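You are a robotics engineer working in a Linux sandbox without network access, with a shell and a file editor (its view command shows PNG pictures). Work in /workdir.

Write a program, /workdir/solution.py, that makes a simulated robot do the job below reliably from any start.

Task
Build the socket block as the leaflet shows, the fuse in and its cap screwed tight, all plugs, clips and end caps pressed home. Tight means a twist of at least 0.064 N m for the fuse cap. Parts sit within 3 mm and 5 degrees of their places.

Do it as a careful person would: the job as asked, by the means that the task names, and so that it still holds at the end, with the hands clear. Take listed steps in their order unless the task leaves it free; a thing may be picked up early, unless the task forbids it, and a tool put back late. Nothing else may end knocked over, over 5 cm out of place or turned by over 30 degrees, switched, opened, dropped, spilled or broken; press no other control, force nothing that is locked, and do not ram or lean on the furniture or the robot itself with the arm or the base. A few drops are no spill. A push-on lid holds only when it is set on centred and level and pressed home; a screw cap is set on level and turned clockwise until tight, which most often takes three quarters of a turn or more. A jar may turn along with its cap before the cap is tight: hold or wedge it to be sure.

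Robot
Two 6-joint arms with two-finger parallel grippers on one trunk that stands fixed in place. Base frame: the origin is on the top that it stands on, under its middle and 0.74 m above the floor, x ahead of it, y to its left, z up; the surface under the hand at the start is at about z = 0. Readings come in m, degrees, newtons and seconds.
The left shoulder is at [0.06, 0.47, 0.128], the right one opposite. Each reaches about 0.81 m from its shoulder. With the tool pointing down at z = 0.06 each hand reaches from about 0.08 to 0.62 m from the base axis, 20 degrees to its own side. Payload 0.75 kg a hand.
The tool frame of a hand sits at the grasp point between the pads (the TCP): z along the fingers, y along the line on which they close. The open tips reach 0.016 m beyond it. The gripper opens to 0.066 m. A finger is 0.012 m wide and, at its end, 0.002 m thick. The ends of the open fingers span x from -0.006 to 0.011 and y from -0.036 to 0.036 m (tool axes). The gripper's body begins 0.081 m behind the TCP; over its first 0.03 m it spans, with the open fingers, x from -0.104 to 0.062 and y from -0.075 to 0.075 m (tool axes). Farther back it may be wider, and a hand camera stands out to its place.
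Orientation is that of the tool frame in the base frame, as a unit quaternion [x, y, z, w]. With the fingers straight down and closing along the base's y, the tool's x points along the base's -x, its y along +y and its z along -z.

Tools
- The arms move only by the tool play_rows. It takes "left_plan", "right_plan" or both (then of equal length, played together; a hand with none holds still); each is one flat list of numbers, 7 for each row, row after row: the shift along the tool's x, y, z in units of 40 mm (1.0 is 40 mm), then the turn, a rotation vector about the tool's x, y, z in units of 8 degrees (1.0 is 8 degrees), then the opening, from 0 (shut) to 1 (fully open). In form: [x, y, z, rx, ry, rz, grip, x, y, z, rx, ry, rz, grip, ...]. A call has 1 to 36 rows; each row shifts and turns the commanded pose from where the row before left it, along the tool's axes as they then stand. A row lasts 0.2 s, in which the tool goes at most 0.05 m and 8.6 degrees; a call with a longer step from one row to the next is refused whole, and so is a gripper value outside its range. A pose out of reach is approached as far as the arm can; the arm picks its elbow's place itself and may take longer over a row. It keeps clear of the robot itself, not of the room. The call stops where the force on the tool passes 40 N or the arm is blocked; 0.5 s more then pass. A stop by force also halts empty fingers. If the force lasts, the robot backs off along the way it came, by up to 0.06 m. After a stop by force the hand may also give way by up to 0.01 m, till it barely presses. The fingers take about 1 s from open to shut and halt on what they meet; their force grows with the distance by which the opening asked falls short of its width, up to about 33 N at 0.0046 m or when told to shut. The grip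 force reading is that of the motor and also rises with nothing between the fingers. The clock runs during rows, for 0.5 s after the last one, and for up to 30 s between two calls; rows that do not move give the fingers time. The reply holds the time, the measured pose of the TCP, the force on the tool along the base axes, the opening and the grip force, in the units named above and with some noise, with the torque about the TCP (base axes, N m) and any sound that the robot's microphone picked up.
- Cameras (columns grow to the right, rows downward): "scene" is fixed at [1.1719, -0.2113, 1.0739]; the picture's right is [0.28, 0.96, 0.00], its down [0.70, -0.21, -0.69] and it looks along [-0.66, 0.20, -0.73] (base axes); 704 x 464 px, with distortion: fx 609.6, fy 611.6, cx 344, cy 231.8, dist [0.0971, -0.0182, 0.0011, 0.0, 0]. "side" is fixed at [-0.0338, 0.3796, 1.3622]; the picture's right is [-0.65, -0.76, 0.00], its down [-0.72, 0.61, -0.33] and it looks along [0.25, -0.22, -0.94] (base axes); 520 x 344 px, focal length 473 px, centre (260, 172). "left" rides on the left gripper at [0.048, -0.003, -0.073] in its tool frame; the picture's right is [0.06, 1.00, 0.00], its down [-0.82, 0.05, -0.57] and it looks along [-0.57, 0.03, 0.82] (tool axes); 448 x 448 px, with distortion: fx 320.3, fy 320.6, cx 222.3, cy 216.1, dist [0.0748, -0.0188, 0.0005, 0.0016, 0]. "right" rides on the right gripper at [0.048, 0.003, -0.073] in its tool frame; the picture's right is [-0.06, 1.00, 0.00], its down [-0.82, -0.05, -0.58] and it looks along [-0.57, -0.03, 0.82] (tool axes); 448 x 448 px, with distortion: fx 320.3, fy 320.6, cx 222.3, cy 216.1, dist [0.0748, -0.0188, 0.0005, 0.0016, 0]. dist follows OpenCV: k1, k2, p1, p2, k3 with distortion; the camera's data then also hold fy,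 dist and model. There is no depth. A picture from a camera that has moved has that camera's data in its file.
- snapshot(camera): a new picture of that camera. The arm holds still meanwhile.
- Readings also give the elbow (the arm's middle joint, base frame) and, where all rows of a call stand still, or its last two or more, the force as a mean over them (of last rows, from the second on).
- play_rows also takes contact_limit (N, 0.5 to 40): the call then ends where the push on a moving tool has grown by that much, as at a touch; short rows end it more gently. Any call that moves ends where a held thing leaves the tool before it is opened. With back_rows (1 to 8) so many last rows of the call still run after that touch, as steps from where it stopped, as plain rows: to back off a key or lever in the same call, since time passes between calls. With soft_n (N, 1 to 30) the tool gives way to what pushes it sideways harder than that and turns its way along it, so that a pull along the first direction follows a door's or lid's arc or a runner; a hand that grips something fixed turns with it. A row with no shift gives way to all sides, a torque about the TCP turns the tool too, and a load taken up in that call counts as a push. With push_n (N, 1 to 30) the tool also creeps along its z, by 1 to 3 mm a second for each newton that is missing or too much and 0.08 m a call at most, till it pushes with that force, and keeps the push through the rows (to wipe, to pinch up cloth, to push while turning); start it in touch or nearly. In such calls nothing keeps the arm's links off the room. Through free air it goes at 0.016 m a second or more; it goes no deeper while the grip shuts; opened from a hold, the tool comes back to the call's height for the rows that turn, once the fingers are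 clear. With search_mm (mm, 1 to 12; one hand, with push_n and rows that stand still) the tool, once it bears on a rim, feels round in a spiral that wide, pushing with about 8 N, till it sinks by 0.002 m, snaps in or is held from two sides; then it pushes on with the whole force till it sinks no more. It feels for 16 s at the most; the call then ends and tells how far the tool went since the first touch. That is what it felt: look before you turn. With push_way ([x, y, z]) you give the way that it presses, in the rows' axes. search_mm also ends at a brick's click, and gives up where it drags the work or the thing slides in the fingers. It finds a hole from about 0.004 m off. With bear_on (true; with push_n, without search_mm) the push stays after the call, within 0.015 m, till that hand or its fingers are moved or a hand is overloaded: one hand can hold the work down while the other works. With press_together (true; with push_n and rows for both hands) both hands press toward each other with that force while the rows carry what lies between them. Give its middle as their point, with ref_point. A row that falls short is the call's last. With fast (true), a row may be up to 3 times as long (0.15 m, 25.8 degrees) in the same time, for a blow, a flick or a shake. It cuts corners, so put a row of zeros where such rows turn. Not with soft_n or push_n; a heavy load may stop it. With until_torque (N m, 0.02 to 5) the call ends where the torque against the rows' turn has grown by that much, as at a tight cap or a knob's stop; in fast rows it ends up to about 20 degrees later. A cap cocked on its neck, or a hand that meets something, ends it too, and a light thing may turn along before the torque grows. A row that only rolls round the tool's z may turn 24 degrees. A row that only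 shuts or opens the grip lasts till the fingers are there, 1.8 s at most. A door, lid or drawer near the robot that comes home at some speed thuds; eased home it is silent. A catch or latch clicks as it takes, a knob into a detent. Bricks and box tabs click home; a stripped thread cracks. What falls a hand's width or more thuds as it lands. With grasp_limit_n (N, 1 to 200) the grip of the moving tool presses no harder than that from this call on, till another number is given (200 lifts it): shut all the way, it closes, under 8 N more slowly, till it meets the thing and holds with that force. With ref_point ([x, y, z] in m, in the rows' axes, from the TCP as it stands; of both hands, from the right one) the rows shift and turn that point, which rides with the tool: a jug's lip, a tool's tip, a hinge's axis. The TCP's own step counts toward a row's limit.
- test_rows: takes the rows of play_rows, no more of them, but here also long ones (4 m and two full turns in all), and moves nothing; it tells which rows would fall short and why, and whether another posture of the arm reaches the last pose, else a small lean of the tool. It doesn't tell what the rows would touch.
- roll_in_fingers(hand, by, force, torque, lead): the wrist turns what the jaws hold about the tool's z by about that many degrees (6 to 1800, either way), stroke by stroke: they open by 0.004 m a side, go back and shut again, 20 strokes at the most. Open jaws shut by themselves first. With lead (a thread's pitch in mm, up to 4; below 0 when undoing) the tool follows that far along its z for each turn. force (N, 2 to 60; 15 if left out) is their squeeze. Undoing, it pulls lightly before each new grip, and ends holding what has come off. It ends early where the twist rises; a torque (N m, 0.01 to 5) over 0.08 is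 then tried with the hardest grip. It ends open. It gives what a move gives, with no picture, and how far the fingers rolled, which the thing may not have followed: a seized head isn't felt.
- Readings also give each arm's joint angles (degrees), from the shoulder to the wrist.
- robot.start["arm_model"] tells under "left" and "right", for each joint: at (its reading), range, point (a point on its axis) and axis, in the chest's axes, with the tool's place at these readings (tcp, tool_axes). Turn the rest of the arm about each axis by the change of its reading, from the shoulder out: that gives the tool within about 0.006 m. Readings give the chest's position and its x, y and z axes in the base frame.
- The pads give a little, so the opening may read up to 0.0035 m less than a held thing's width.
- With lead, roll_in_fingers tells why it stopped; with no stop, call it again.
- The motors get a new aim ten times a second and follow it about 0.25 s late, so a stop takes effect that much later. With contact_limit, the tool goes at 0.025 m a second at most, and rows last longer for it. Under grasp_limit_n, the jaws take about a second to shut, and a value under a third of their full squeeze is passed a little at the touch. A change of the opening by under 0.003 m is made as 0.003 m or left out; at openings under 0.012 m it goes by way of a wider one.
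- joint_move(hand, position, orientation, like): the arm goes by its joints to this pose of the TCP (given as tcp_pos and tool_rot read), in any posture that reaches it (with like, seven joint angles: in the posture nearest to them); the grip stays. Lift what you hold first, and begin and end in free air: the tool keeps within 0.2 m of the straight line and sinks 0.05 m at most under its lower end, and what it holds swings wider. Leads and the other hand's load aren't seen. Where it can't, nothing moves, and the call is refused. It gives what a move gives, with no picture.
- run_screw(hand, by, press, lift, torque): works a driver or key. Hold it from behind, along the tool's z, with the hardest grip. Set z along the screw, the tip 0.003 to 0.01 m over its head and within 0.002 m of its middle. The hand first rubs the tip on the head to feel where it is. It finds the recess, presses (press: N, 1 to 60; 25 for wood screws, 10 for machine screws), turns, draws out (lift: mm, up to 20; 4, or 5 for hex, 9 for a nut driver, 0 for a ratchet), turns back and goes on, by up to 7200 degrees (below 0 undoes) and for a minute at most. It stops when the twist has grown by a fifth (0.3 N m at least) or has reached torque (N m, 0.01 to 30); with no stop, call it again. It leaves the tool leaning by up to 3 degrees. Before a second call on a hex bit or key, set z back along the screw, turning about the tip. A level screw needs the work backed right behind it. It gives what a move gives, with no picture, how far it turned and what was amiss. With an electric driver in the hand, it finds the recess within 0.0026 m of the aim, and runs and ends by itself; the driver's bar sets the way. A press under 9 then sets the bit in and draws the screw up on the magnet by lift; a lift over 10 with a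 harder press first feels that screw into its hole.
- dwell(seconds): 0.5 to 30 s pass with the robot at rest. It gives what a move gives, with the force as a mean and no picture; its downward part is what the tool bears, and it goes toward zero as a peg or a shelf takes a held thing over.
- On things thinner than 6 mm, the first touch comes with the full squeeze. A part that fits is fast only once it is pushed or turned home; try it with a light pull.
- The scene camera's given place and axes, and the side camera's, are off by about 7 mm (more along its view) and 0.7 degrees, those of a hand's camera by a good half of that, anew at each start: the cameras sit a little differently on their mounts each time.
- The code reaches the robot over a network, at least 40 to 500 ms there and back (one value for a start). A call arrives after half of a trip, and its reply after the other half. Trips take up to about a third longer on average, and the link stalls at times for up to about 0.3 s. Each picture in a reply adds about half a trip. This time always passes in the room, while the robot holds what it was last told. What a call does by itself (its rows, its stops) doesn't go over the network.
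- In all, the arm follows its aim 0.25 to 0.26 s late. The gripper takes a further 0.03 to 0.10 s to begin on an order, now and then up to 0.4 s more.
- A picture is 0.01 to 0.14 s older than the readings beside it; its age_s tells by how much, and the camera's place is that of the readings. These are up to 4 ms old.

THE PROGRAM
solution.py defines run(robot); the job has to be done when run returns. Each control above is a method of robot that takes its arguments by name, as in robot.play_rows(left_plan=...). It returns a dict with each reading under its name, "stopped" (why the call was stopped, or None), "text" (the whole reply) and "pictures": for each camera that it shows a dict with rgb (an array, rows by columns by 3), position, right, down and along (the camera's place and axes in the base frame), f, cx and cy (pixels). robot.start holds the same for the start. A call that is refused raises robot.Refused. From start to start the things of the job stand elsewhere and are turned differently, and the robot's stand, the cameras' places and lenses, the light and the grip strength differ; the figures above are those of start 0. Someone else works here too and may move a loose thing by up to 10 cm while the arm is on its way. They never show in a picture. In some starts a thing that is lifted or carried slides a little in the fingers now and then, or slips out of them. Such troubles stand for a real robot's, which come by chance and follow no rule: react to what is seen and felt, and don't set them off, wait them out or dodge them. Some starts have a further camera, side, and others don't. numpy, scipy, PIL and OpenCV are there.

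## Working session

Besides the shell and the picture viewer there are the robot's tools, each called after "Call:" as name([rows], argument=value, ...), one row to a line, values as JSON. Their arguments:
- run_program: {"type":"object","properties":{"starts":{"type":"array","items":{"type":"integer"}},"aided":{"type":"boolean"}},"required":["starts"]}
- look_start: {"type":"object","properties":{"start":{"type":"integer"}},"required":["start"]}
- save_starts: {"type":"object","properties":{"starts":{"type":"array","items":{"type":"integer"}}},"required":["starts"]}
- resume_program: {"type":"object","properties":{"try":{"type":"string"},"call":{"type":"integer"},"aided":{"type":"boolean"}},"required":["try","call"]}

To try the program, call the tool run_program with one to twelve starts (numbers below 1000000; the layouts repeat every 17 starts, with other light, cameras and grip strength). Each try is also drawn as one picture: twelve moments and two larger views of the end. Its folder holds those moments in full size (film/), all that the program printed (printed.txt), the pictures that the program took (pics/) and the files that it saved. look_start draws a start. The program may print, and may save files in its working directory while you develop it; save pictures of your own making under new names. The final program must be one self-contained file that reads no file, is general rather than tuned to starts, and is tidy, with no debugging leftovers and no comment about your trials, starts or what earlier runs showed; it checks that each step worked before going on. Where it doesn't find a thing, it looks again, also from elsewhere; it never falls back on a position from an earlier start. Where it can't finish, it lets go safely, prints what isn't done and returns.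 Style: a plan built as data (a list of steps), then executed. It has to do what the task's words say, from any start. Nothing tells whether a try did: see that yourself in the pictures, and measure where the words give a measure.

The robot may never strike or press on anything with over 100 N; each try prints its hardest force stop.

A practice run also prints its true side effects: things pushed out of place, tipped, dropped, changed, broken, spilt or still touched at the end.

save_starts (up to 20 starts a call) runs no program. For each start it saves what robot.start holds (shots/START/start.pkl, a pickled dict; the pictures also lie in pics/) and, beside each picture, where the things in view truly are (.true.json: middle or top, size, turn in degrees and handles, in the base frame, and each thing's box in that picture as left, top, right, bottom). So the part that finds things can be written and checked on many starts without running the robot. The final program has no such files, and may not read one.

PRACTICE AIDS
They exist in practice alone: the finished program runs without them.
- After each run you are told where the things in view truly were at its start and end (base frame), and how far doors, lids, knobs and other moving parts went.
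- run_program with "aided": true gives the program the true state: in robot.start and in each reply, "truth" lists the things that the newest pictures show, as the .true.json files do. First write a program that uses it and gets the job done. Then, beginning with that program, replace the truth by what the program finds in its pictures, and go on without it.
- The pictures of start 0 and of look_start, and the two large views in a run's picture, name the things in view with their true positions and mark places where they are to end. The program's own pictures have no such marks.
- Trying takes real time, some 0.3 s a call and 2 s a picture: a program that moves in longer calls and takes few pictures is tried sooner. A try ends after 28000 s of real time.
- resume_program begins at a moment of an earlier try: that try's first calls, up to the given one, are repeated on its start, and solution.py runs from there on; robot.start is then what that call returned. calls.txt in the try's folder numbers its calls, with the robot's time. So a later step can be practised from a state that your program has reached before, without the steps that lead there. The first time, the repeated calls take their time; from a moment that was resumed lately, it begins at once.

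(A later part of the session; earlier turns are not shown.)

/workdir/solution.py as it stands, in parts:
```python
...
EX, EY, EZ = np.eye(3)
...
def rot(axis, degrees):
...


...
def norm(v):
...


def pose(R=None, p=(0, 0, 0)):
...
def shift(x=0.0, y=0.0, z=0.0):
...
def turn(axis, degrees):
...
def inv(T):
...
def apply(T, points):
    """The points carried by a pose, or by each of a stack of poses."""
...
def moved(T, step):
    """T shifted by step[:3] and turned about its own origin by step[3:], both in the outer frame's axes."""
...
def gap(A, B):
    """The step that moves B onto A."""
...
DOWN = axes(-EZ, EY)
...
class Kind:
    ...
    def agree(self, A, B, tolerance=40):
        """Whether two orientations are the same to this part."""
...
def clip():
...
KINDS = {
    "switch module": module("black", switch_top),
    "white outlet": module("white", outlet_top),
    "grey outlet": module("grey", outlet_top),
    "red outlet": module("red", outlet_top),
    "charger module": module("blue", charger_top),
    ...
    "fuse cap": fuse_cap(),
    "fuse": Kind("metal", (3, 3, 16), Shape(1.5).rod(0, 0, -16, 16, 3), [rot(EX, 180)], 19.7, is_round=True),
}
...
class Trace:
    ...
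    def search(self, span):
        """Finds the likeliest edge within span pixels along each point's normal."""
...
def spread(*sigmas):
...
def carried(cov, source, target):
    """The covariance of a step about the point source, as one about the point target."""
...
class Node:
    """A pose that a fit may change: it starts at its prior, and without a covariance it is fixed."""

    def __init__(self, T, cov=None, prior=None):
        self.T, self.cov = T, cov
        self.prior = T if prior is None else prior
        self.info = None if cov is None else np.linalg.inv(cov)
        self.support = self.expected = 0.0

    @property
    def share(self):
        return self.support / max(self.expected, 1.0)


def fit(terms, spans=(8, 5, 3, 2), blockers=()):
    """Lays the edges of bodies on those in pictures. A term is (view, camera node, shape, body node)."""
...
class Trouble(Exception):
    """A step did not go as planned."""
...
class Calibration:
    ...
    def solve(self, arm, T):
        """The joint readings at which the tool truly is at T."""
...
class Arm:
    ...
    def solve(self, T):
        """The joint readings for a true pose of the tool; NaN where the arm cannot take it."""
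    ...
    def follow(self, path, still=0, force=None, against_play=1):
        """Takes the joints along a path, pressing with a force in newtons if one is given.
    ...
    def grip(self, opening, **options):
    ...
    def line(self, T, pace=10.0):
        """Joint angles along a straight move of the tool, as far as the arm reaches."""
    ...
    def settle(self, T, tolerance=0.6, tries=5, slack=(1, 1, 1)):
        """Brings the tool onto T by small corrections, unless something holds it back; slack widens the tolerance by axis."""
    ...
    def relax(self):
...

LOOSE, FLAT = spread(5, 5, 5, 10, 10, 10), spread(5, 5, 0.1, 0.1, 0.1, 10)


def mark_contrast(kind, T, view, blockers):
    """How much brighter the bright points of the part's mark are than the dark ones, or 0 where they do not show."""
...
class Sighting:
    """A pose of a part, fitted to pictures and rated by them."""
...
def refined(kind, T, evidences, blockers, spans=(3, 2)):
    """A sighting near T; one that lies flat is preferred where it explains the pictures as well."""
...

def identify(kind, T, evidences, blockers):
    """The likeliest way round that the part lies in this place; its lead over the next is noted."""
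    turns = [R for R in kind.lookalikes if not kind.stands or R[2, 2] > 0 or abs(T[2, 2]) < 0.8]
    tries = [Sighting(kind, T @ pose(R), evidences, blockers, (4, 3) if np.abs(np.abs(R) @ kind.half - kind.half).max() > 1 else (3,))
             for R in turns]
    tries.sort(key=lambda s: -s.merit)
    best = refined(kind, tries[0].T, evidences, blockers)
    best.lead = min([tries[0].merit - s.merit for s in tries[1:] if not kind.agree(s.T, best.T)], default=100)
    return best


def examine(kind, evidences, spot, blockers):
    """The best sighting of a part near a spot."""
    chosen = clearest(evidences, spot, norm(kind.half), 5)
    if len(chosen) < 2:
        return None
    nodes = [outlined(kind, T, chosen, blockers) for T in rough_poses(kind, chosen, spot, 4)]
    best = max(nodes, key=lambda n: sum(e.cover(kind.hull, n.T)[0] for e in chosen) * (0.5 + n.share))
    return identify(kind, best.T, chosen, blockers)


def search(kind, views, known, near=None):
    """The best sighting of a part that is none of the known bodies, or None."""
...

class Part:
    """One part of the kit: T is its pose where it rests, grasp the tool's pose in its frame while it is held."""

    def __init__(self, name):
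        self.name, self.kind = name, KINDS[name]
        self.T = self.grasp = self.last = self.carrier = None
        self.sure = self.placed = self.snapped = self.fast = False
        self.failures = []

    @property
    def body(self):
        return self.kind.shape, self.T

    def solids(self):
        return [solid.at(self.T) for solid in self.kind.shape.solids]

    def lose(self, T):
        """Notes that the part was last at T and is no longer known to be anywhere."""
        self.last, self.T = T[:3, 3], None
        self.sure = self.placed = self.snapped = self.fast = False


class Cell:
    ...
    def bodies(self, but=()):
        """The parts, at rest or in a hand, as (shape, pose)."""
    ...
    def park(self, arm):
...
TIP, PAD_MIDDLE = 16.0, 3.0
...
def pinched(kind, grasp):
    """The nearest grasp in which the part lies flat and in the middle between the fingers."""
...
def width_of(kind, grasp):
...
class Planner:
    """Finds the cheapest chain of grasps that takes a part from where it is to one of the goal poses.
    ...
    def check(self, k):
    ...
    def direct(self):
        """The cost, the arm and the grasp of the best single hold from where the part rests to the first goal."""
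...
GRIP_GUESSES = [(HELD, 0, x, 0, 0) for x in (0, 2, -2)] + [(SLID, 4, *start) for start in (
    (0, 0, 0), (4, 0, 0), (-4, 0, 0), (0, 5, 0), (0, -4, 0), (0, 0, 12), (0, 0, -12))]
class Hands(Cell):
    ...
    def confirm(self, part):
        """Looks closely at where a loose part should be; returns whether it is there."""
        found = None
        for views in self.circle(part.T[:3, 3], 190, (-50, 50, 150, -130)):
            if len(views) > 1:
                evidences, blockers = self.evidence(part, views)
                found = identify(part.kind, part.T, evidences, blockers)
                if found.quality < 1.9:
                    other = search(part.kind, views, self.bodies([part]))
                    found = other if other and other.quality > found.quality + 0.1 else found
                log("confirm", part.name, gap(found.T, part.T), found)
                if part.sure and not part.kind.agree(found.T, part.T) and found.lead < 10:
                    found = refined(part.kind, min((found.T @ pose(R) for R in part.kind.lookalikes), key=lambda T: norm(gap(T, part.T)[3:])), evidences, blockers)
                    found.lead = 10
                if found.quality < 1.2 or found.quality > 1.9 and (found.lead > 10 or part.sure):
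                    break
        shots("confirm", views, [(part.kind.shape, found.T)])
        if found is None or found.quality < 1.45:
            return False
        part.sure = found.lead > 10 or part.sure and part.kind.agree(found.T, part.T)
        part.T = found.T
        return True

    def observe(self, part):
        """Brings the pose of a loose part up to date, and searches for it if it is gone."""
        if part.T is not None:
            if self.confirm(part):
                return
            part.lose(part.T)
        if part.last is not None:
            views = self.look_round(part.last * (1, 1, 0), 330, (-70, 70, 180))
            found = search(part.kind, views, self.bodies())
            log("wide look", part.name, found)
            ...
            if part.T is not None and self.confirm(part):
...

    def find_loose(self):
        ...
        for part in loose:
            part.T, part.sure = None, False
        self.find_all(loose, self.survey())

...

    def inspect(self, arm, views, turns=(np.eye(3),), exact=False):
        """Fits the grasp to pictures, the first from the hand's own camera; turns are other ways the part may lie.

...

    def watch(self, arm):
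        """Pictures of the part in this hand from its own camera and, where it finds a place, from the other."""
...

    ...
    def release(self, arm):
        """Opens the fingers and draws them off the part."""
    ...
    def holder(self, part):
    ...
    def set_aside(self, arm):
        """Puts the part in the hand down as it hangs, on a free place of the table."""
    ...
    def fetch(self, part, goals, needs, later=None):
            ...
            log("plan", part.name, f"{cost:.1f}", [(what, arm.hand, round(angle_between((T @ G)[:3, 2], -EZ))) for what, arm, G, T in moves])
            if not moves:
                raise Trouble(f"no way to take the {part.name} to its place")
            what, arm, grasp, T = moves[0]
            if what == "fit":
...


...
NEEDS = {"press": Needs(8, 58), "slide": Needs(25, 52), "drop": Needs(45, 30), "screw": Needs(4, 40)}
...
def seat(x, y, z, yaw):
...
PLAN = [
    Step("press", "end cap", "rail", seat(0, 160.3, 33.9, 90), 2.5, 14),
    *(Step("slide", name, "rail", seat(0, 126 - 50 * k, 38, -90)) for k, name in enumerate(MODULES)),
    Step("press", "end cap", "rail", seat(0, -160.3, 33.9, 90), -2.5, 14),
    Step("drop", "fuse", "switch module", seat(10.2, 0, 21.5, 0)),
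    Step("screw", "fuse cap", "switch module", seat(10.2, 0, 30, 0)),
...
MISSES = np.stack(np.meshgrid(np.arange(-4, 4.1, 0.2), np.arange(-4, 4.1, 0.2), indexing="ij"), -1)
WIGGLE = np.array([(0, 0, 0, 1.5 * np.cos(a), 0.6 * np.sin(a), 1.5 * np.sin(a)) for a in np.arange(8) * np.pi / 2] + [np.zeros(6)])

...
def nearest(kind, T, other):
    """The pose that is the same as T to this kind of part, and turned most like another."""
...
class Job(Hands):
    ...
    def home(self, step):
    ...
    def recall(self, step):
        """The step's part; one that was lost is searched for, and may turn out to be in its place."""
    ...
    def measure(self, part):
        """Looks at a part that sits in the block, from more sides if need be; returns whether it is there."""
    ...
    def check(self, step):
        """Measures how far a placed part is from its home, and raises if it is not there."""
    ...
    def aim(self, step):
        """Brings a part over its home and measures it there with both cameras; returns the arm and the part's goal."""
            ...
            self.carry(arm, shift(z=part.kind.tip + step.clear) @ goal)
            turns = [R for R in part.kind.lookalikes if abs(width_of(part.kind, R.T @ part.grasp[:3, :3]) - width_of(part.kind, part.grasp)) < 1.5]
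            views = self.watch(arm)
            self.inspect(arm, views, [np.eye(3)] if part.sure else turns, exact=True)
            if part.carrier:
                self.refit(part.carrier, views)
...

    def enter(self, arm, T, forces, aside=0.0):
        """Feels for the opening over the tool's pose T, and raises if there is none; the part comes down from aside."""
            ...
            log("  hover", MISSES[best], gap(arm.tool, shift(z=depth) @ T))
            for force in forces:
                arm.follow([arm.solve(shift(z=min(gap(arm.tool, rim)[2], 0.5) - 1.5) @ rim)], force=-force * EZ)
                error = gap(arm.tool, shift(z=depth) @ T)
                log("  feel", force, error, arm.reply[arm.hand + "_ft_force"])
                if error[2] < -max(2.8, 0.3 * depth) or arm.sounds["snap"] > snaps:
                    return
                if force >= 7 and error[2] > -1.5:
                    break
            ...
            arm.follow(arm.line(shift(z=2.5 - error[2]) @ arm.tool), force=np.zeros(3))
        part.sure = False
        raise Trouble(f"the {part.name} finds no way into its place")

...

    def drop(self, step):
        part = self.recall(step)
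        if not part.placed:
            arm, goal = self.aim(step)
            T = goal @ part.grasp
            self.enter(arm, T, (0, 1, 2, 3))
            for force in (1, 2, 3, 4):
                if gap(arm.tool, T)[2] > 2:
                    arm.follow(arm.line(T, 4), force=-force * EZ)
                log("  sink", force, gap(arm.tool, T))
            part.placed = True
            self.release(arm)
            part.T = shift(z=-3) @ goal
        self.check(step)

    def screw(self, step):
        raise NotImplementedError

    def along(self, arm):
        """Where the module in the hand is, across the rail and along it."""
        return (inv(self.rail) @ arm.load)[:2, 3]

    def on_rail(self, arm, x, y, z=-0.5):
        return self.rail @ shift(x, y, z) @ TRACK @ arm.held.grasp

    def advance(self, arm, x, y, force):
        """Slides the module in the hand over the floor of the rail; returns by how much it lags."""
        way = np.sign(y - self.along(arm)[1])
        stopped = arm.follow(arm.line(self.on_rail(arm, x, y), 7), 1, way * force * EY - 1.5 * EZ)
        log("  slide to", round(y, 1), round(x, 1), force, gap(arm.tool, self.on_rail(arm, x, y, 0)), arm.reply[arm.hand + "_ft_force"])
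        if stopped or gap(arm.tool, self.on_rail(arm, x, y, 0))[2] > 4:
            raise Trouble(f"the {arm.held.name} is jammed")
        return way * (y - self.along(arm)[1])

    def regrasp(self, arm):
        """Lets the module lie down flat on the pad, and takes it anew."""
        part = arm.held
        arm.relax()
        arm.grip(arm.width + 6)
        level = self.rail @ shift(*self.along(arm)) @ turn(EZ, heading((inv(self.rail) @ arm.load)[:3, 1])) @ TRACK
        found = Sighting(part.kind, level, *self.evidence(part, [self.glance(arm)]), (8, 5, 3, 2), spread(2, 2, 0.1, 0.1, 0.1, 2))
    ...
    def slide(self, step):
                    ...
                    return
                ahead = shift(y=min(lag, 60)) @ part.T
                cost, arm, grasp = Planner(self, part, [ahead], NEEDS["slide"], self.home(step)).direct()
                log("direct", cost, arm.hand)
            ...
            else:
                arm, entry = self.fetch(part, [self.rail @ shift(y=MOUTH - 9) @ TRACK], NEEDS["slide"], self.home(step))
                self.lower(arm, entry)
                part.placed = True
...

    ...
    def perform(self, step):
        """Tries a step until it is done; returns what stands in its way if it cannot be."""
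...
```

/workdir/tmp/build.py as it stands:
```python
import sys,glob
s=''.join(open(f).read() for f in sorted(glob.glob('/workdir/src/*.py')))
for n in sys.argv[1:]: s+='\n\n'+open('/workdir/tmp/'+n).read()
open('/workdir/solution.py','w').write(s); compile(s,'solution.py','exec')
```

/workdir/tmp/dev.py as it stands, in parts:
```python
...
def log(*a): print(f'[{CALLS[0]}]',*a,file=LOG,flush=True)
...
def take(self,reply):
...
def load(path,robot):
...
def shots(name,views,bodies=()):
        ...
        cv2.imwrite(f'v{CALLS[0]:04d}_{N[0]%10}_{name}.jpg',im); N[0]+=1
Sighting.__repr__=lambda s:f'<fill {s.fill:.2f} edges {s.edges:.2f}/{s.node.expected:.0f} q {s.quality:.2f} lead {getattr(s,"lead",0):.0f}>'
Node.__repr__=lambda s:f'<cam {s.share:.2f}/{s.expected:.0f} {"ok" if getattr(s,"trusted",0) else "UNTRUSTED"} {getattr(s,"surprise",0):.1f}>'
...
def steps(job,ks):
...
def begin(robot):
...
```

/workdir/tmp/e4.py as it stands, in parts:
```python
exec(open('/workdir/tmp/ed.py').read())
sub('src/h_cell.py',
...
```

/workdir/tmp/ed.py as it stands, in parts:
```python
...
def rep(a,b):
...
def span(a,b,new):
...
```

View /workdir/tmp/a.png

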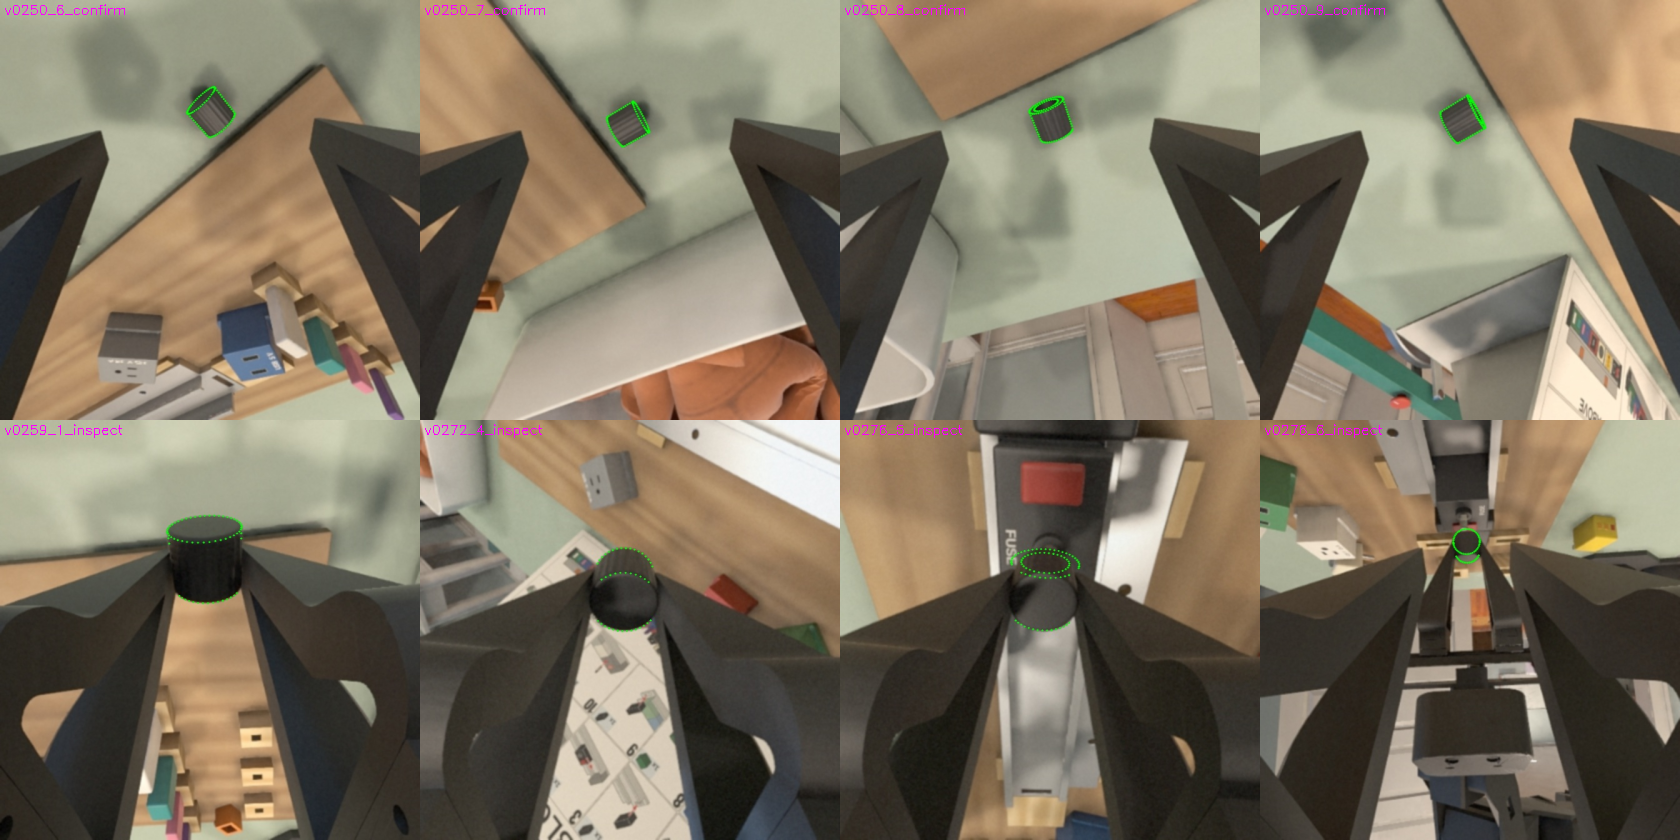

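```bash
cd /workdir; export OMP_NUM_THREADS=1; cp -r src old/src2; python3 - <<'EOF'
exec(open('/workdir/tmp/ed.py').read())
span('def identify(kind, T, evidences, blockers):','def examine(','''def weigh(kind, merits):
    """The best of the ways round that a part may lie, and its lead over each way as counted from it."""
    best, ways = int(np.argmax(merits)), kind.lookalikes
    others = [next((m for m, S in zip(merits, ways) if kind.agree(ways[best] @ R, S)), -np.inf) for R in ways]
    return best, np.minimum(merits[best] - np.array(others), 2 * SURE)


def is_sure(leads):
    return np.min(leads[1:], initial=np.inf) >= SURE


def identify(kind, T, evidences, blockers, leads=0):
    """The likeliest way round that the part lies in this place, given the leads of T over the other ways so far."""
    tries = [Sighting(kind, T @ pose(R), evidences, blockers, (4, 3) if np.abs(np.abs(R) @ kind.half - kind.half).max() > 1 else (3,))
             if not kind.stands or R[2, 2] > 0 or abs(T[2, 2]) < 0.8 else None for R in kind.lookalikes]
    best, leads = weigh(kind, np.array([s.merit if s else -np.inf for s in tries]) - leads)
    found = refined(kind, tries[best].T, evidences, blockers)
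    found.leads = leads
    return found


''')
rep('''LOOSE, FLAT = spread(5, 5, 5, 10, 10, 10), spread(5, 5, 0.1, 0.1, 0.1, 10)
''','''LOOSE, FLAT = spread(5, 5, 5, 10, 10, 10), spread(5, 5, 0.1, 0.1, 0.1, 10)
SURE = 10
''')
span('class Part:','    @property\n    def body','''class Part:
    """One part of the kit: T is its pose where it rests, grasp the tool's pose in its frame while it is held.

    leads tells how strongly the pictures so far speak against each other way round that it might lie.
    """

    def __init__(self, name):
        self.name, self.kind = name, KINDS[name]
        self.T = self.grasp = self.last = self.carrier = None
        self.placed = self.snapped = self.fast = False
        self.leads = np.zeros(len(self.kind.lookalikes))
        self.failures = []

''')
rep('''        self.last, self.T = T[:3, 3], None
        self.sure = self.placed = self.snapped = self.fast = False
''','''        self.last, self.T, self.leads = T[:3, 3], None, 0 * self.leads
        self.placed = self.snapped = self.fast = False
''')
span('''                found = identify(part.kind, part.T, evidences, blockers)
''','''    def observe(''','''                found = identify(part.kind, part.T, evidences, blockers, np.minimum(part.leads, 1.3 * SURE))
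                if found.quality < 1.9:
                    other = search(part.kind, views, self.bodies([part]))
                    found = other if other and other.quality > found.quality + 0.1 else found
                log("confirm", part.name, gap(found.T, part.T), found)
                if found.quality < 1.2 or found.quality > 1.9 and is_sure(found.leads):
                    break
        shots("confirm", views, [(part.kind.shape, found.T)])
        if found is None or found.quality < 1.45:
            return False
        part.T, part.leads = found.T, found.leads
        return True

''')
rep('''            part.T, part.sure = None, False
''','''            part.T, part.leads = None, 0 * part.leads
''')
span('''    def inspect(self''','''    def watch(''','''    def fit_in_hand(self, part, P, tool, views):
        """The merit and the node of the best pose near P for a part between the fingers of the tool."""
        pad, into_world = apply(tool, (PAD_MIDDLE, 0, 8)), np.kron(np.eye(2), tool[:3, :3])
        blockers, rated = self.bodies([part]), []
        for cov, penalty, x, z, pitch in GRIP_GUESSES:
            start = tool @ moved(inv(tool) @ P, np.array([x, 0, z, 0, pitch, 0]))
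            node = Node(start, carried(into_world @ cov @ into_world.T, pad, P[:3, 3]), P)
            fit([(view, Node(view.pose), part.kind.shape, node) for view in views], (10, 7, 4, 2) if penalty else (6, 4, 3, 2), blockers)
            error = gap(node.T, P)
            merit = node.support - 0.4 * node.expected - 0.5 * error @ node.info @ error - penalty
            if part.kind.mark is not None:
                merit += 60 * sum(mark_contrast(part.kind, node.T, view, blockers) for view in views)
            rated.append((merit, node))
        return max(rated, key=lambda pair: pair[0])

    def inspect(self, arm, views, exact=False):
        """Fits the grasp to pictures, the first from the hand's own camera, trying each way round that is still in doubt.

        Unless it is to be exact, a grasp is only changed where the part has clearly slid.
        """
        part, kind = arm.held, arm.held.kind
        tool = views[0].pose @ inv(arm.mount)
        P, width = tool @ inv(part.grasp), width_of(kind, part.grasp)
        fits = []
        for R, lead in zip(kind.lookalikes, part.leads):
            if abs(width_of(kind, R.T @ part.grasp[:3, :3]) - width) > 1.5:
                fits.append((-np.inf, None))
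            else:
                fits.append(self.fit_in_hand(part, P @ pose(R), tool, views) if lead < SURE else fits[0])
        best, part.leads = weigh(kind, np.array([merit for merit, _ in fits]) - part.leads)
        node = fits[best][1]
        change = gap(node.T, P)
        if exact or max(norm(change[:3]), norm(change[3:])) > 3:
            part.grasp = inv(node.T) @ (arm.tool if exact else tool)
        log("inspect", len(views), part.name, gap(inv(tool) @ node.T, inv(tool) @ P), f"share {node.share:.2f} of {node.expected:.0f}", f"lead {np.min(part.leads[1:], initial=99):.0f}", f"width {arm.width:.1f}", *[v.node for v in views])
        shots("inspect", views, [(kind.shape, node.T)])

''')
rep('''            turns = [R for R in part.kind.lookalikes if abs(width_of(part.kind, R.T @ part.grasp[:3, :3]) - width_of(part.kind, part.grasp)) < 1.5]
            views = self.watch(arm)
            self.inspect(arm, views, [np.eye(3)] if part.sure else turns, exact=True)
''','''            views = self.watch(arm)
            self.inspect(arm, views, exact=True)
''')
rep('''            for force in forces:
                arm.follow([arm.solve(''','''            for k, force in enumerate(forces):
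                arm.follow([arm.solve(''')
rep('''                if error[2] < -max(2.8, 0.3 * depth) or''','''                if error[2] < -max(2.8, 0.3 * depth * (not part.kind.is_round)) or''')
rep('''                if force >= 7 and error[2] > -1.5:''','''                if k >= 3 and error[2] > -1.5:''')
rep('''        part.sure = False
        raise Trouble(f"the {part.name} finds no way into its place")''','''        part.leads *= 0.3
        raise Trouble(f"the {part.name} finds no way into its place")''')
rep('''            if not moves:
                raise Trouble(f"no way to take the {part.name} to its place")
''','''            if not moves and self.holder(part):
                self.set_aside(self.holder(part))
                continue
            if not moves:
                raise Trouble(f"no way to take the {part.name} to its place")
''')
rep('[rot(EX, 180)], 19.7, is_round','[rot(EX, 180)], 21.2, is_round')
rep('seat(10.2, 0, 21.5, 0)','seat(10.2, 0, 20, 0)')
rep('''WIGGLE =''','''CAP_GRASP = pose(DOWN, (0, 0, 14.2)) @ shift(x=-1.5)
# The twist in N m that the wrist must read for the cap to count as tight, the joint's own friction included.
TIGHT = 0.11
WIGGLE =''')
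span('''    def drop(self, step):''','''    def along(''','''    def drop(self, step):
        part = self.recall(step)
        if not part.placed:
            arm, goal = self.aim(step)
            T = goal @ part.grasp
            self.enter(arm, T, (0, 1, 2, 3, 3, 3))
            for force in (1, 2, 3, 4):
                if gap(arm.tool, T)[2] > 2:
                    arm.follow(arm.line(T, 4), force=-force * EZ)
                    log("  sink", force, gap(arm.tool, T))
            part.placed = True
            self.release(arm)
            part.T = goal
        self.measure(part.carrier)
        across, height, _, _ = self.check(step)
        if across > 2.5 or height > 3:
            part.placed = False
            raise Trouble(f"the {part.name} is not down in its holder")

    def orbit(self, arm, home, degrees, force=None):
        """Turns the tool clockwise round the cap's axis; returns the twist that the wrist is left with, in N m."""
        part = arm.held
        P = shift(z=max(arm.load[2, 3] - home[2, 3] - 0.5 * (force is not None), -0.5)) @ nearest(part.kind, home, arm.load)
        tools = [P @ turn(EZ, -a) @ part.grasp for a in np.linspace(0, degrees, int(abs(degrees) / 7) + 2)[1:]]
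        if arm.follow(self.calibration.solve(arm, np.array(tools)), 2, force):
            raise Trouble(f"the {arm.hand} hand met something")
        return -arm.reading[:3, 2] @ arm.reply[arm.hand + "_moment"]

    def stroke(self, arm, home, way):
        """Turns the cap as far as the wrist rolls, clockwise if way is 1, and grips it anew; returns whether it was tight."""
        part, twists = arm.held, []
        while way * arm.q[5] < 118:
            twists.append(self.orbit(arm, home, 40 * way, -2 * EZ))
        log("stroke", np.array(twists), gap(arm.load, home)[:3], arm.reply[arm.hand + "_gripper_force"])
        if len(twists) > 4 and np.mean(twists[-5:]) > TIGHT:
            return True
        arm.relax()
        P = shift(z=np.clip(arm.load[2, 3] - home[2, 3], 0, 3)) @ nearest(part.kind, home, arm.tool @ inv(CAP_GRASP))
        arm.grip(arm.width + 9)
        part.grasp = CAP_GRASP
        arm.follow(arm.line(P @ CAP_GRASP))
        self.orbit(arm, home, -150 * way - arm.q[5])
        P = pose(nearest(part.kind, home, arm.load), P[:3, 3])
        arm.settle(P @ CAP_GRASP, 0.6)
        arm.grip(0, grasp_limit_n=30)
        part.grasp = pinched(part.kind, inv(P) @ arm.tool)
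        return False

    def set_on(self, step):
        """Sets the cap level on its neck; returns the arm that holds it."""
        arm, goal = self.aim(step)
        T = goal @ arm.held.grasp
        arm.follow(arm.line(shift(z=9) @ T, 5))
        arm.settle(shift(z=7) @ T, 0.4, 8, (1, 1, 3))
        for force in (0, 2, 4):
            arm.follow(arm.line(T, 3), force=-force * EZ)
        log("set on", gap(arm.load, goal))
        if gap(arm.load, goal)[2] > 6:
            arm.held.leads *= 0.3
            raise Trouble(f"the {arm.held.name} does not go on its neck")
        arm.held.placed = True
        return arm

    def screw(self, step):
        part = self.recall(step)
        if not part.fast:
            arm = self.retake(part, part.T, NEEDS["screw"]) if part.placed else self.set_on(step)
            arm.grip(0, grasp_limit_n=30)
            part.fast = any(self.stroke(arm, self.home(step), 1) for _ in range(8))
            if not part.fast:
                for _ in range(5):
                    self.stroke(arm, self.home(step), -1)
                part.placed = False
                raise Trouble(f"the {part.name} does not get tight")
            arm.relax()
            self.release(arm)
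            part.T = self.home(step)
            self.measure(part.carrier)
        across, height, _, _ = self.check(step)
        if across > 3 or height > 2.2:
            part.fast = False
            raise Trouble(f"the {part.name} is not down on its neck")

    def retake(self, part, goal, needs, later=None):
        """Takes a part that sits in the block in a grasp that serves up to the goal; returns the arm."""
        cost, arm, grasp = Planner(self, part, [goal], needs, later).direct()
        log("direct", cost, arm.hand)
        if not np.isfinite(cost):
            raise Trouble(f"no hand can take hold of the {part.name}")
        self.take(arm, part, grasp)
        return arm

''')
span('''                ahead = shift(y=min(lag, 60)) @ part.T
''','''            else:
                arm, entry''','''                arm = self.retake(part, shift(y=min(lag, 60)) @ part.T, NEEDS["slide"], self.home(step))
''')
EOF
grep -n "sure\|\.lead\b" src/*.py; sed -i 's/lead {getattr(s,"lead",0):.0f}/lead {np.min(getattr(s,"leads",[0,0])[1:],initial=99):.0f}/' tmp/dev.py
cat > tmp/x_b.py <<'EOF'
@guarded
def run(robot):
    job=begin(robot)
    done=steps(job,range(len(PLAN)))
    log('=== review')
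    for step in done:
        if step.action in ('press','screw'):
            trouble=job.perform(step)
            if trouble: log('FAILED review',step.part,trouble)
    for a in job.arms: job.park(a)
    log('=== END',len(done),dict(job.arms[0].sounds))
    print('done',len(done),'of',len(PLAN),dict(job.arms[0].sounds))
EOF
python3 tmp/build.py dev.py x_b.py; python3 -m pyflakes solution.py 2>&1 | head; python3 tmp/p1.py 3
```

```text
src/f_arm.py:122:        joints' offsets are measured anew.
src/f_arm.py:128:            aim = q + self.offset(q, way) + (0 if force is None else self.lead(q, force))
src/g_find.py:273:def is_sure(leads):
src/j_hands.py:50:                if found.quality < 1.2 or found.quality > 1.9 and is_sure(found.leads):
src/k_job.py:111:        log("measure", part.name, gap(found.T, part.T), f"edges {found.share:.2f}/{found.expected:.0f}", "at", (inv(self.rail) @ found.T)[:3, 3], f"{heading(found.T[:3, 0]):.1f}", "rail", gap(self.rail, np.eye(4))[[0, 1, 5]])
src/k_job.py:112:        shots("measure", views, [(part.kind.shape, found.T)])
src/k_job.py:121:    def measure(self, part):
src/k_job.py:129:        """Measures how far a placed part is from its home, and raises if it is not there."""
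src/k_job.py:131:        if not self.measure(part):
src/k_job.py:138:        """Brings a part over its home and measures it there with both cameras; returns the arm and the part's goal."""
src/k_job.py:141:            self.measure(part.carrier)
src/k_job.py:239:            if part.carrier and across > 2 and self.measure(part.carrier):
src/k_job.py:263:        self.measure(part.carrier)
src/k_job.py:327:            self.measure(part.carrier)
python3.13: No module named pyflakes
3 12s endc=11:L_R>! swim=4:R!15 whio=4:L_R! greo=2:R! redo=4:L_R! cham=1:R! datm=4:L_R! endc=10:L>! fusf=10:R>! fusc=4:R_L! clic=15:R_R>! clic=15:R_L>! outt=0:L! plut=8:L_R>! phoc=9:L_R>! purs=0:R! pins=0:R! teas=11:R_L>! whis=0:R!
```

Call:
run_program(starts=[1,2,4,6,9,12,14,15])

```text
start 1: the program ran to its end; ended at 4320 s after 2436 calls; force stops 2, the hardest at 40 N; side effects: none; picture: runs/024_start1/film.png
truly, at the start (base frame, m): switch module middle [0.471, -0.047, 0.033], turned 99.0 degrees; white outlet module middle [0.485, 0.313, 0.03], turned -178.0 degrees; grey outlet module middle [0.484, -0.167, 0.03], turned -25.0 degrees; red outlet module middle [0.47, 0.075, 0.03], turned -90.0 degrees; charger module middle [0.408, -0.218, 0.03], turned 12.0 degrees; data module middle [0.443, 0.157, 0.03], turned -116.0 degrees; fuse middle [0.375, -0.34, 0.028], turned -90.0 degrees; end cap middle [0.174, 0.323, 0.013], turned 154.0 degrees; end cap middle [0.364, 0.248, 0.019], turned -111.0 degrees; fuse cap middle [0.479, -0.327, 0.02], turned -59.0 degrees; cord clip middle [0.177, -0.383, 0.009], turned 128.0 degrees; cord clip middle [0.372, -0.311, 0.019], turned -59.0 degrees; outlet tester middle [0.283, 0.349, 0.026], turned -78.0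 degrees; plug timer middle [0.386, 0.36, 0.03], turned -13.0 degrees; phone charger middle [0.479, 0.443, 0.025], turned -69.0 degrees; memory stick middle [0.24, -0.265, 0.042], turned 0.0 degrees
truly, at the end (base frame, m): switch module middle [0.31, 0.166, 0.047], turned -89.0 degrees; white outlet module middle [0.311, 0.116, 0.043], turned -89.0 degrees; grey outlet module middle [0.312, 0.066, 0.042], turned -90.0 degrees; red outlet module middle [0.313, 0.014, 0.041], turned -89.0 degrees; charger module middle [0.314, -0.036, 0.04], turned -89.0 degrees; data module middle [0.314, -0.086, 0.039], turned -89.0 degrees; end cap middle [0.315, -0.12, 0.031], turned -89.0 degrees; end cap middle [0.31, 0.2, 0.037], turned 91.0 degrees; fuse cap middle [0.311, 0.156, 0.074], turned 151.0 degrees; cord clip middle [0.36, -0.034, 0.026], turned 90.0 degrees; cord clip middle [0.358, 0.116, 0.029], turned 91.0 degrees; outlet tester middle [0.311, 0.116, 0.075], turned 1.0 degrees; plug timer middle [0.313, 0.065, 0.073], turned 0.0 degrees; phone charger middle [0.313, 0.013, 0.07], turned 1.0 degrees; memory stick middle [0.314, -0.025, 0.076], turned -179.0 degrees; card reader middle [0.314, -0.049, 0.072], turned -179.0 degrees
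done 19 of 19 {'snap': 12, 'pop': 1}

start 2: the program ran to its end; ended at 4310 s after 2295 calls; force stops 1, the hardest at 47 N; side effects: none; picture: runs/024_start2/film.png
truly, at the start (base frame, m): switch module middle [0.422, 0.114, 0.033], turned 99.0 degrees; white outlet module middle [0.541, 0.372, 0.027], turned 135.0 degrees; grey outlet module middle [0.442, -0.091, 0.03], turned 96.0 degrees; red outlet module middle [0.476, -0.19, 0.03], turned 115.0 degrees; charger module middle [0.392, -0.186, 0.03], turned -176.0 degrees; data module middle [0.489, 0.185, 0.03], turned -179.0 degrees; fuse middle [0.375, -0.34, 0.028], turned -90.0 degrees; end cap middle [0.188, 0.328, 0.012], turned -175.0 degrees; end cap middle [0.508, 0.291, 0.019], turned 19.0 degrees; fuse cap middle [0.495, -0.268, 0.02], turned 96.0 degrees; cord clip middle [0.187, -0.391, 0.009], turned 92.0 degrees; cord clip middle [0.321, -0.376, 0.019], turned -159.0 degrees; outlet tester middle [0.301, 0.328, 0.026], turned 18.0 degrees; plug timer middle [0.418, 0.258, 0.03], turned -106.0 degrees; phone charger middle [0.371, 0.475, 0.02], turned 85.0 degrees; memory stick middle [0.24, -0.265, 0.042], turned 0.0 degrees
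truly, at the end (base frame, m): switch module middle [0.315, 0.165, 0.041], turned -90.0 degrees; white outlet module middle [0.315, 0.115, 0.038], turned -90.0 degrees; grey outlet module middle [0.315, 0.065, 0.038], turned -90.0 degrees; red outlet module middle [0.315, 0.015, 0.038], turned -90.0 degrees; charger module middle [0.314, -0.038, 0.038], turned -90.0 degrees; data module middle [0.314, -0.088, 0.038], turned -90.0 degrees; end cap middle [0.315, 0.199, 0.031], turned -90.0 degrees; end cap middle [0.315, -0.122, 0.031], turned 90.0 degrees; fuse cap middle [0.315, 0.155, 0.068], turned 69.0 degrees; cord clip middle [0.362, 0.114, 0.025], turned -90.0 degrees; cord clip middle [0.362, -0.036, 0.025], turned -90.0 degrees; outlet tester middle [0.315, 0.115, 0.069], turned 0.0 degrees; plug timer middle [0.315, 0.066, 0.067], turned 0.0 degrees; phone charger middle [0.315, 0.016, 0.067], turned 0.0 degrees; memory stick middle [0.314, -0.026, 0.074], turned 180.0 degrees; card reader middle [0.314, -0.05, 0.071], turned 180.0 degrees
done 19 of 19 {'snap': 12, 'pop': 1}

start 4: the program ran to its end; ended at 3558 s after 1823 calls; force stops 1, the hardest at 41 N; side effects: none; picture: runs/024_start4/film.png
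truly, at the start (base frame, m): switch module middle [0.433, -0.062, 0.033], turned 71.0 degrees; white outlet module middle [0.486, 0.331, 0.03], turned 99.0 degrees; grey outlet module middle [0.433, -0.15, 0.03], turned -6.0 degrees; red outlet module middle [0.47, 0.025, 0.03], turned -90.0 degrees; charger module middle [0.453, -0.241, 0.03], turned 175.0 degrees; data module middle [0.47, 0.105, 0.03], turned -90.0 degrees; fuse middle [0.375, -0.39, 0.028], turned -90.0 degrees; end cap middle [0.175, 0.35, 0.014], turned 180.0 degrees; end cap middle [0.402, 0.232, 0.019], turned 2.0 degrees; fuse cap middle [0.546, -0.344, 0.011], turned -89.0 degrees; cord clip middle [0.264, -0.412, 0.022], turned -90.0 degrees; cord clip middle [0.36, -0.46, 0.011], turned -73.0 degrees; outlet tester middle [0.305, 0.269, 0.026], turned 11.0 degrees; plug timer middle [0.476, 0.208, 0.03], turned 58.0 degrees; phone charger middle [0.357, 0.386, 0.025], turned 68.0 degrees; memory stick middle [0.24, -0.315, 0.042], turned 0.0 degrees
truly, at the end (base frame, m): switch module middle [0.313, 0.111, 0.041], turned -90.0 degrees; white outlet module middle [0.313, 0.061, 0.038], turned -90.0 degrees; grey outlet module middle [0.313, 0.008, 0.038], turned -90.0 degrees; red outlet module middle [0.313, -0.042, 0.038], turned -90.0 degrees; charger module middle [0.313, -0.092, 0.038], turned -90.0 degrees; data module middle [0.313, -0.142, 0.038], turned -90.0 degrees; end cap middle [0.314, -0.176, 0.031], turned 90.0 degrees; end cap middle [0.314, 0.145, 0.031], turned 90.0 degrees; fuse cap middle [0.313, 0.101, 0.068], turned 108.0 degrees; cord clip middle [0.361, 0.059, 0.025], turned 91.0 degrees; cord clip middle [0.361, -0.091, 0.025], turned -90.0 degrees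; outlet tester middle [0.313, 0.061, 0.069], turned 0.0 degrees; plug timer middle [0.313, 0.008, 0.067], turned 0.0 degrees; phone charger middle [0.313, -0.043, 0.067], turned 0.0 degrees; memory stick middle [0.313, -0.081, 0.074], turned 0.0 degrees; card reader middle [0.313, -0.105, 0.071], turned 0.0 degrees
done 18 of 19 {'snap': 15, 'pop': 4}

start 6: the program ran to its end; ended at 4698 s after 2382 calls; force stops 3, the hardest at 42 N; side effects: none; picture: runs/024_start6/film.png
truly, at the start (base frame, m): switch module middle [0.47, 0.045, 0.033], turned -90.0 degrees; white outlet module middle [0.506, 0.401, 0.03], turned 8.0 degrees; grey outlet module middle [0.497, -0.039, 0.03], turned -173.0 degrees; red outlet module middle [0.47, 0.125, 0.03], turned -90.0 degrees; charger module middle [0.483, -0.149, 0.03], turned -45.0 degrees; data module middle [0.439, 0.213, 0.03], turned -173.0 degrees; fuse middle [0.375, -0.29, 0.028], turned -90.0 degrees; end cap middle [0.178, 0.35, 0.009], turned 19.0 degrees; end cap middle [0.476, 0.327, 0.019], turned -167.0 degrees; fuse cap middle [0.489, -0.217, 0.02], turned -50.0 degrees; cord clip middle [0.215, -0.281, 0.019], turned 77.0 degrees; cord clip middle [0.305, -0.362, 0.011], turned -91.0 degrees; outlet tester middle [0.297, 0.466, 0.026], turned -177.0 degrees; plug timer middle [0.433, 0.523, 0.026], turned -119.0 degrees; phone charger middle [0.383, 0.439, 0.025], turned 176.0 degrees; memory stick middle [0.24, -0.215, 0.042], turned 0.0 degrees
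truly, at the end (base frame, m): switch module middle [0.316, 0.211, 0.041], turned -91.0 degrees; white outlet module middle [0.316, 0.161, 0.038], turned -90.0 degrees; grey outlet module middle [0.315, 0.111, 0.038], turned -90.0 degrees; red outlet module middle [0.315, 0.061, 0.038], turned -90.0 degrees; charger module middle [0.315, 0.01, 0.038], turned -90.0 degrees; data module middle [0.314, -0.041, 0.038], turned -91.0 degrees; end cap middle [0.316, 0.245, 0.031], turned -90.0 degrees; end cap middle [0.314, -0.075, 0.03], turned 90.0 degrees; fuse cap middle [0.316, 0.201, 0.068], turned -141.0 degrees; cord clip middle [0.363, 0.159, 0.025], turned 90.0 degrees; cord clip middle [0.362, 0.009, 0.025], turned -88.0 degrees; outlet tester middle [0.232, -0.166, 0.026], turned 28.0 degrees; plug timer middle [0.315, 0.111, 0.067], turned 0.0 degrees; phone charger middle [0.315, 0.061, 0.067], turned 0.0 degrees; memory stick middle [0.371, 0.047, 0.023], turned -140.0 degrees; card reader middle [0.314, -0.002, 0.071], turned -180.0 degrees
done 17 of 19 {'snap': 12, 'pop': 3}

start 9: the program ran to its end; ended at 3920 s after 1805 calls; force stops 2, the hardest at 45 N; side effects: none; picture: runs/024_start9/film.png
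truly, at the start (base frame, m): switch module middle [0.45, 0.002, 0.033], turned -151.0 degrees; white outlet module middle [0.448, 0.47, 0.027], turned 145.0 degrees; grey outlet module middle [0.47, -0.085, 0.03], turned -90.0 degrees; red outlet module middle [0.47, 0.075, 0.03], turned -90.0 degrees; charger module middle [0.467, -0.229, 0.03], turned -153.0 degrees; data module middle [0.425, 0.175, 0.03], turned 144.0 degrees; fuse middle [0.375, -0.34, 0.028], turned -90.0 degrees; end cap middle [0.241, 0.331, 0.022], turned 94.0 degrees; end cap middle [0.428, 0.269, 0.019], turned -174.0 degrees; fuse cap middle [0.471, -0.309, 0.02], turned -66.0 degrees; cord clip middle [0.188, -0.354, 0.011], turned -160.0 degrees; cord clip middle [0.305, -0.396, 0.015], turned -80.0 degrees; outlet tester middle [0.15, 0.3, 0.016], turned -91.0 degrees; plug timer middle [0.382, 0.348, 0.03], turned -3.0 degrees; phone charger middle [0.527, 0.382, 0.025], turned -150.0 degrees; memory stick middle [0.24, -0.265, 0.042], turned 0.0 degrees
truly, at the end (base frame, m): switch module middle [0.313, 0.163, 0.041], turned -90.0 degrees; white outlet module middle [0.313, 0.113, 0.038], turned -90.0 degrees; grey outlet module middle [0.313, 0.064, 0.038], turned -90.0 degrees; red outlet module middle [0.313, 0.011, 0.038], turned -90.0 degrees; charger module middle [0.313, -0.038, 0.038], turned -90.0 degrees; data module middle [0.313, -0.09, 0.038], turned -90.0 degrees; fuse middle [0.143, 0.036, 0.003], turned 64.0 degrees; end cap middle [0.313, -0.124, 0.031], turned 90.0 degrees; end cap middle [0.313, 0.198, 0.031], turned 90.0 degrees; fuse cap middle [0.313, 0.153, 0.068], turned 137.0 degrees; cord clip middle [0.36, -0.038, 0.025], turned -90.0 degrees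; cord clip middle [0.36, 0.112, 0.025], turned 91.0 degrees; outlet tester middle [0.313, 0.114, 0.069], turned 0.0 degrees; plug timer middle [0.313, 0.064, 0.068], turned 0.0 degrees; phone charger middle [0.313, 0.011, 0.067], turned 0.0 degrees; memory stick middle [0.313, -0.026, 0.074], turned 0.0 degrees
done 18 of 19 {'snap': 15, 'pop': 4}

start 12: the program ran to its end; ended at 3314 s after 1669 calls; force stops 0; side effects: none; picture: runs/024_start12/film.png
truly, at the start (base frame, m): switch module middle [0.491, 0.004, 0.033], turned 96.0 degrees; white outlet module middle [0.411, 0.33, 0.03], turned -118.0 degrees; grey outlet module middle [0.422, -0.07, 0.03], turned 164.0 degrees; red outlet module middle [0.47, 0.075, 0.03], turned -90.0 degrees; charger module middle [0.41, -0.206, 0.03], turned -50.0 degrees; data module middle [0.428, 0.202, 0.03], turned 173.0 degrees; fuse middle [0.375, -0.34, 0.028], turned -90.0 degrees; end cap middle [0.284, 0.332, 0.022], turned 75.0 degrees; end cap middle [0.524, 0.29, 0.019], turned 2.0 degrees; fuse cap middle [0.551, -0.275, 0.01], turned -99.0 degrees; cord clip middle [0.23, -0.394, 0.012], turned -90.0 degrees; cord clip middle [0.404, -0.312, 0.019], turned 129.0 degrees; outlet tester middle [0.188, 0.373, 0.019], turned -86.0 degrees; plug timer middle [0.343, 0.447, 0.03], turned 157.0 degrees; phone charger middle [0.417, 0.488, 0.017], turned 11.0 degrees; memory stick middle [0.24, -0.265, 0.042], turned 0.0 degrees
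truly, at the end (base frame, m): switch module middle [0.314, 0.161, 0.041], turned -90.0 degrees; white outlet module middle [0.314, 0.112, 0.038], turned -90.0 degrees; grey outlet module middle [0.313, 0.062, 0.038], turned -90.0 degrees; red outlet module middle [0.314, 0.012, 0.038], turned -90.0 degrees; charger module middle [0.313, -0.041, 0.038], turned -90.0 degrees; data module middle [0.313, -0.091, 0.038], turned -90.0 degrees; end cap middle [0.314, 0.196, 0.031], turned 90.0 degrees; end cap middle [0.314, -0.125, 0.031], turned 90.0 degrees; fuse cap middle [0.314, 0.151, 0.068], turned -146.0 degrees; cord clip middle [0.361, 0.11, 0.025], turned 90.0 degrees; cord clip middle [0.361, -0.04, 0.025], turned 90.0 degrees; outlet tester middle [0.313, 0.112, 0.069], turned 0.0 degrees; plug timer middle [0.313, 0.062, 0.067], turned 0.0 degrees; phone charger middle [0.314, 0.012, 0.067], turned 0.0 degrees; memory stick middle [0.313, -0.029, 0.074], turned 0.0 degrees; card reader middle [0.313, -0.053, 0.071], turned -180.0 degrees
done 18 of 19 {'snap': 15, 'pop': 4}

start 14: the program ran to its end; ended at 3637 s after 1969 calls; force stops 0; side effects: none; picture: runs/024_start14/film.png
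truly, at the start (base frame, m): switch module middle [0.47, -0.005, 0.033], turned -90.0 degrees; white outlet module middle [0.494, 0.32, 0.03], turned -15.0 degrees; grey outlet module middle [0.45, -0.078, 0.03], turned -143.0 degrees; red outlet module middle [0.47, 0.075, 0.03], turned -90.0 degrees; charger module middle [0.47, -0.165, 0.03], turned -90.0 degrees; data module middle [0.47, 0.155, 0.03], turned -90.0 degrees; fuse middle [0.375, -0.34, 0.028], turned -90.0 degrees; end cap middle [0.225, 0.347, 0.019], turned -161.0 degrees; end cap middle [0.458, 0.233, 0.019], turned -136.0 degrees; fuse cap middle [0.501, -0.273, 0.02], turned -167.0 degrees; cord clip middle [0.19, -0.25, 0.009], turned -8.0 degrees; cord clip middle [0.339, -0.298, 0.019], turned -88.0 degrees; outlet tester middle [0.142, 0.304, 0.016], turned 145.0 degrees; plug timer middle [0.424, 0.334, 0.03], turned -147.0 degrees; phone charger middle [0.321, 0.478, 0.018], turned 10.0 degrees; memory stick middle [0.24, -0.265, 0.042], turned 0.0 degrees
truly, at the end (base frame, m): switch module middle [0.314, 0.164, 0.041], turned -90.0 degrees; white outlet module middle [0.313, 0.114, 0.038], turned -90.0 degrees; grey outlet module middle [0.313, 0.065, 0.038], turned -90.0 degrees; red outlet module middle [0.313, 0.015, 0.038], turned -90.0 degrees; charger module middle [0.313, -0.039, 0.038], turned -90.0 degrees; data module middle [0.313, -0.088, 0.038], turned -90.0 degrees; end cap middle [0.314, 0.198, 0.031], turned 90.0 degrees; end cap middle [0.314, -0.122, 0.031], turned 90.0 degrees; fuse cap middle [0.314, 0.154, 0.068], turned -111.0 degrees; cord clip middle [0.361, -0.037, 0.025], turned 90.0 degrees; cord clip middle [0.361, 0.113, 0.025], turned 92.0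 degrees; outlet tester middle [0.313, 0.115, 0.069], turned 0.0 degrees; plug timer middle [0.313, 0.065, 0.068], turned 0.0 degrees; phone charger middle [0.313, 0.015, 0.067], turned 0.0 degrees; memory stick middle [0.313, -0.027, 0.074], turned -180.0 degrees; card reader middle [0.313, -0.051, 0.071], turned 0.0 degrees
done 19 of 19 {'snap': 12, 'pop': 1}

start 15: the program ran to its end; ended at 3282 s after 1946 calls; force stops 0; side effects: none; picture: runs/024_start15/film.png
truly, at the start (base frame, m): switch module middle [0.47, -0.005, 0.033], turned -90.0 degrees; white outlet module middle [0.462, 0.266, 0.03], turned 111.0 degrees; grey outlet module middle [0.393, -0.181, 0.03], turned -174.0 degrees; red outlet module middle [0.47, 0.075, 0.03], turned -90.0 degrees; charger module middle [0.454, -0.099, 0.03], turned 66.0 degrees; data module middle [0.465, 0.17, 0.03], turned 129.0 degrees; fuse middle [0.375, -0.34, 0.028], turned -90.0 degrees; end cap middle [0.214, 0.323, 0.019], turned -144.0 degrees; end cap middle [0.333, 0.247, 0.019], turned 68.0 degrees; fuse cap middle [0.508, -0.258, 0.02], turned 114.0 degrees; cord clip middle [0.272, -0.365, 0.019], turned 177.0 degrees; cord clip middle [0.435, -0.33, 0.019], turned -87.0 degrees; outlet tester middle [0.255, 0.39, 0.044], turned 0.0 degrees; plug timer middle [0.478, 0.421, 0.03], turned 114.0 degrees; phone charger middle [0.347, 0.347, 0.025], turned 102.0 degrees; memory stick middle [0.24, -0.265, 0.042], turned 0.0 degrees
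truly, at the end (base frame, m): switch module middle [0.315, 0.163, 0.041], turned -90.0 degrees; white outlet module middle [0.314, 0.114, 0.038], turned -90.0 degrees; grey outlet module middle [0.314, 0.064, 0.038], turned -90.0 degrees; red outlet module middle [0.315, 0.014, 0.038], turned -90.0 degrees; charger module middle [0.314, -0.038, 0.038], turned -90.0 degrees; data module middle [0.314, -0.089, 0.038], turned -91.0 degrees; end cap middle [0.314, -0.123, 0.031], turned 89.0 degrees; end cap middle [0.315, 0.197, 0.031], turned 90.0 degrees; fuse cap middle [0.315, 0.153, 0.068], turned 158.0 degrees; cord clip middle [0.361, -0.038, 0.025], turned -91.0 degrees; cord clip middle [0.362, 0.112, 0.025], turned 89.0 degrees; outlet tester middle [0.314, 0.114, 0.069], turned 0.0 degrees; plug timer middle [0.314, 0.064, 0.067], turned 0.0 degrees; phone charger middle [0.315, 0.014, 0.068], turned 0.0 degrees; memory stick middle [0.314, -0.026, 0.074], turned 180.0 degrees; card reader middle [0.314, -0.05, 0.071], turned 0.0 degrees
done 19 of 19 {'snap': 13, 'pop': 2}
```

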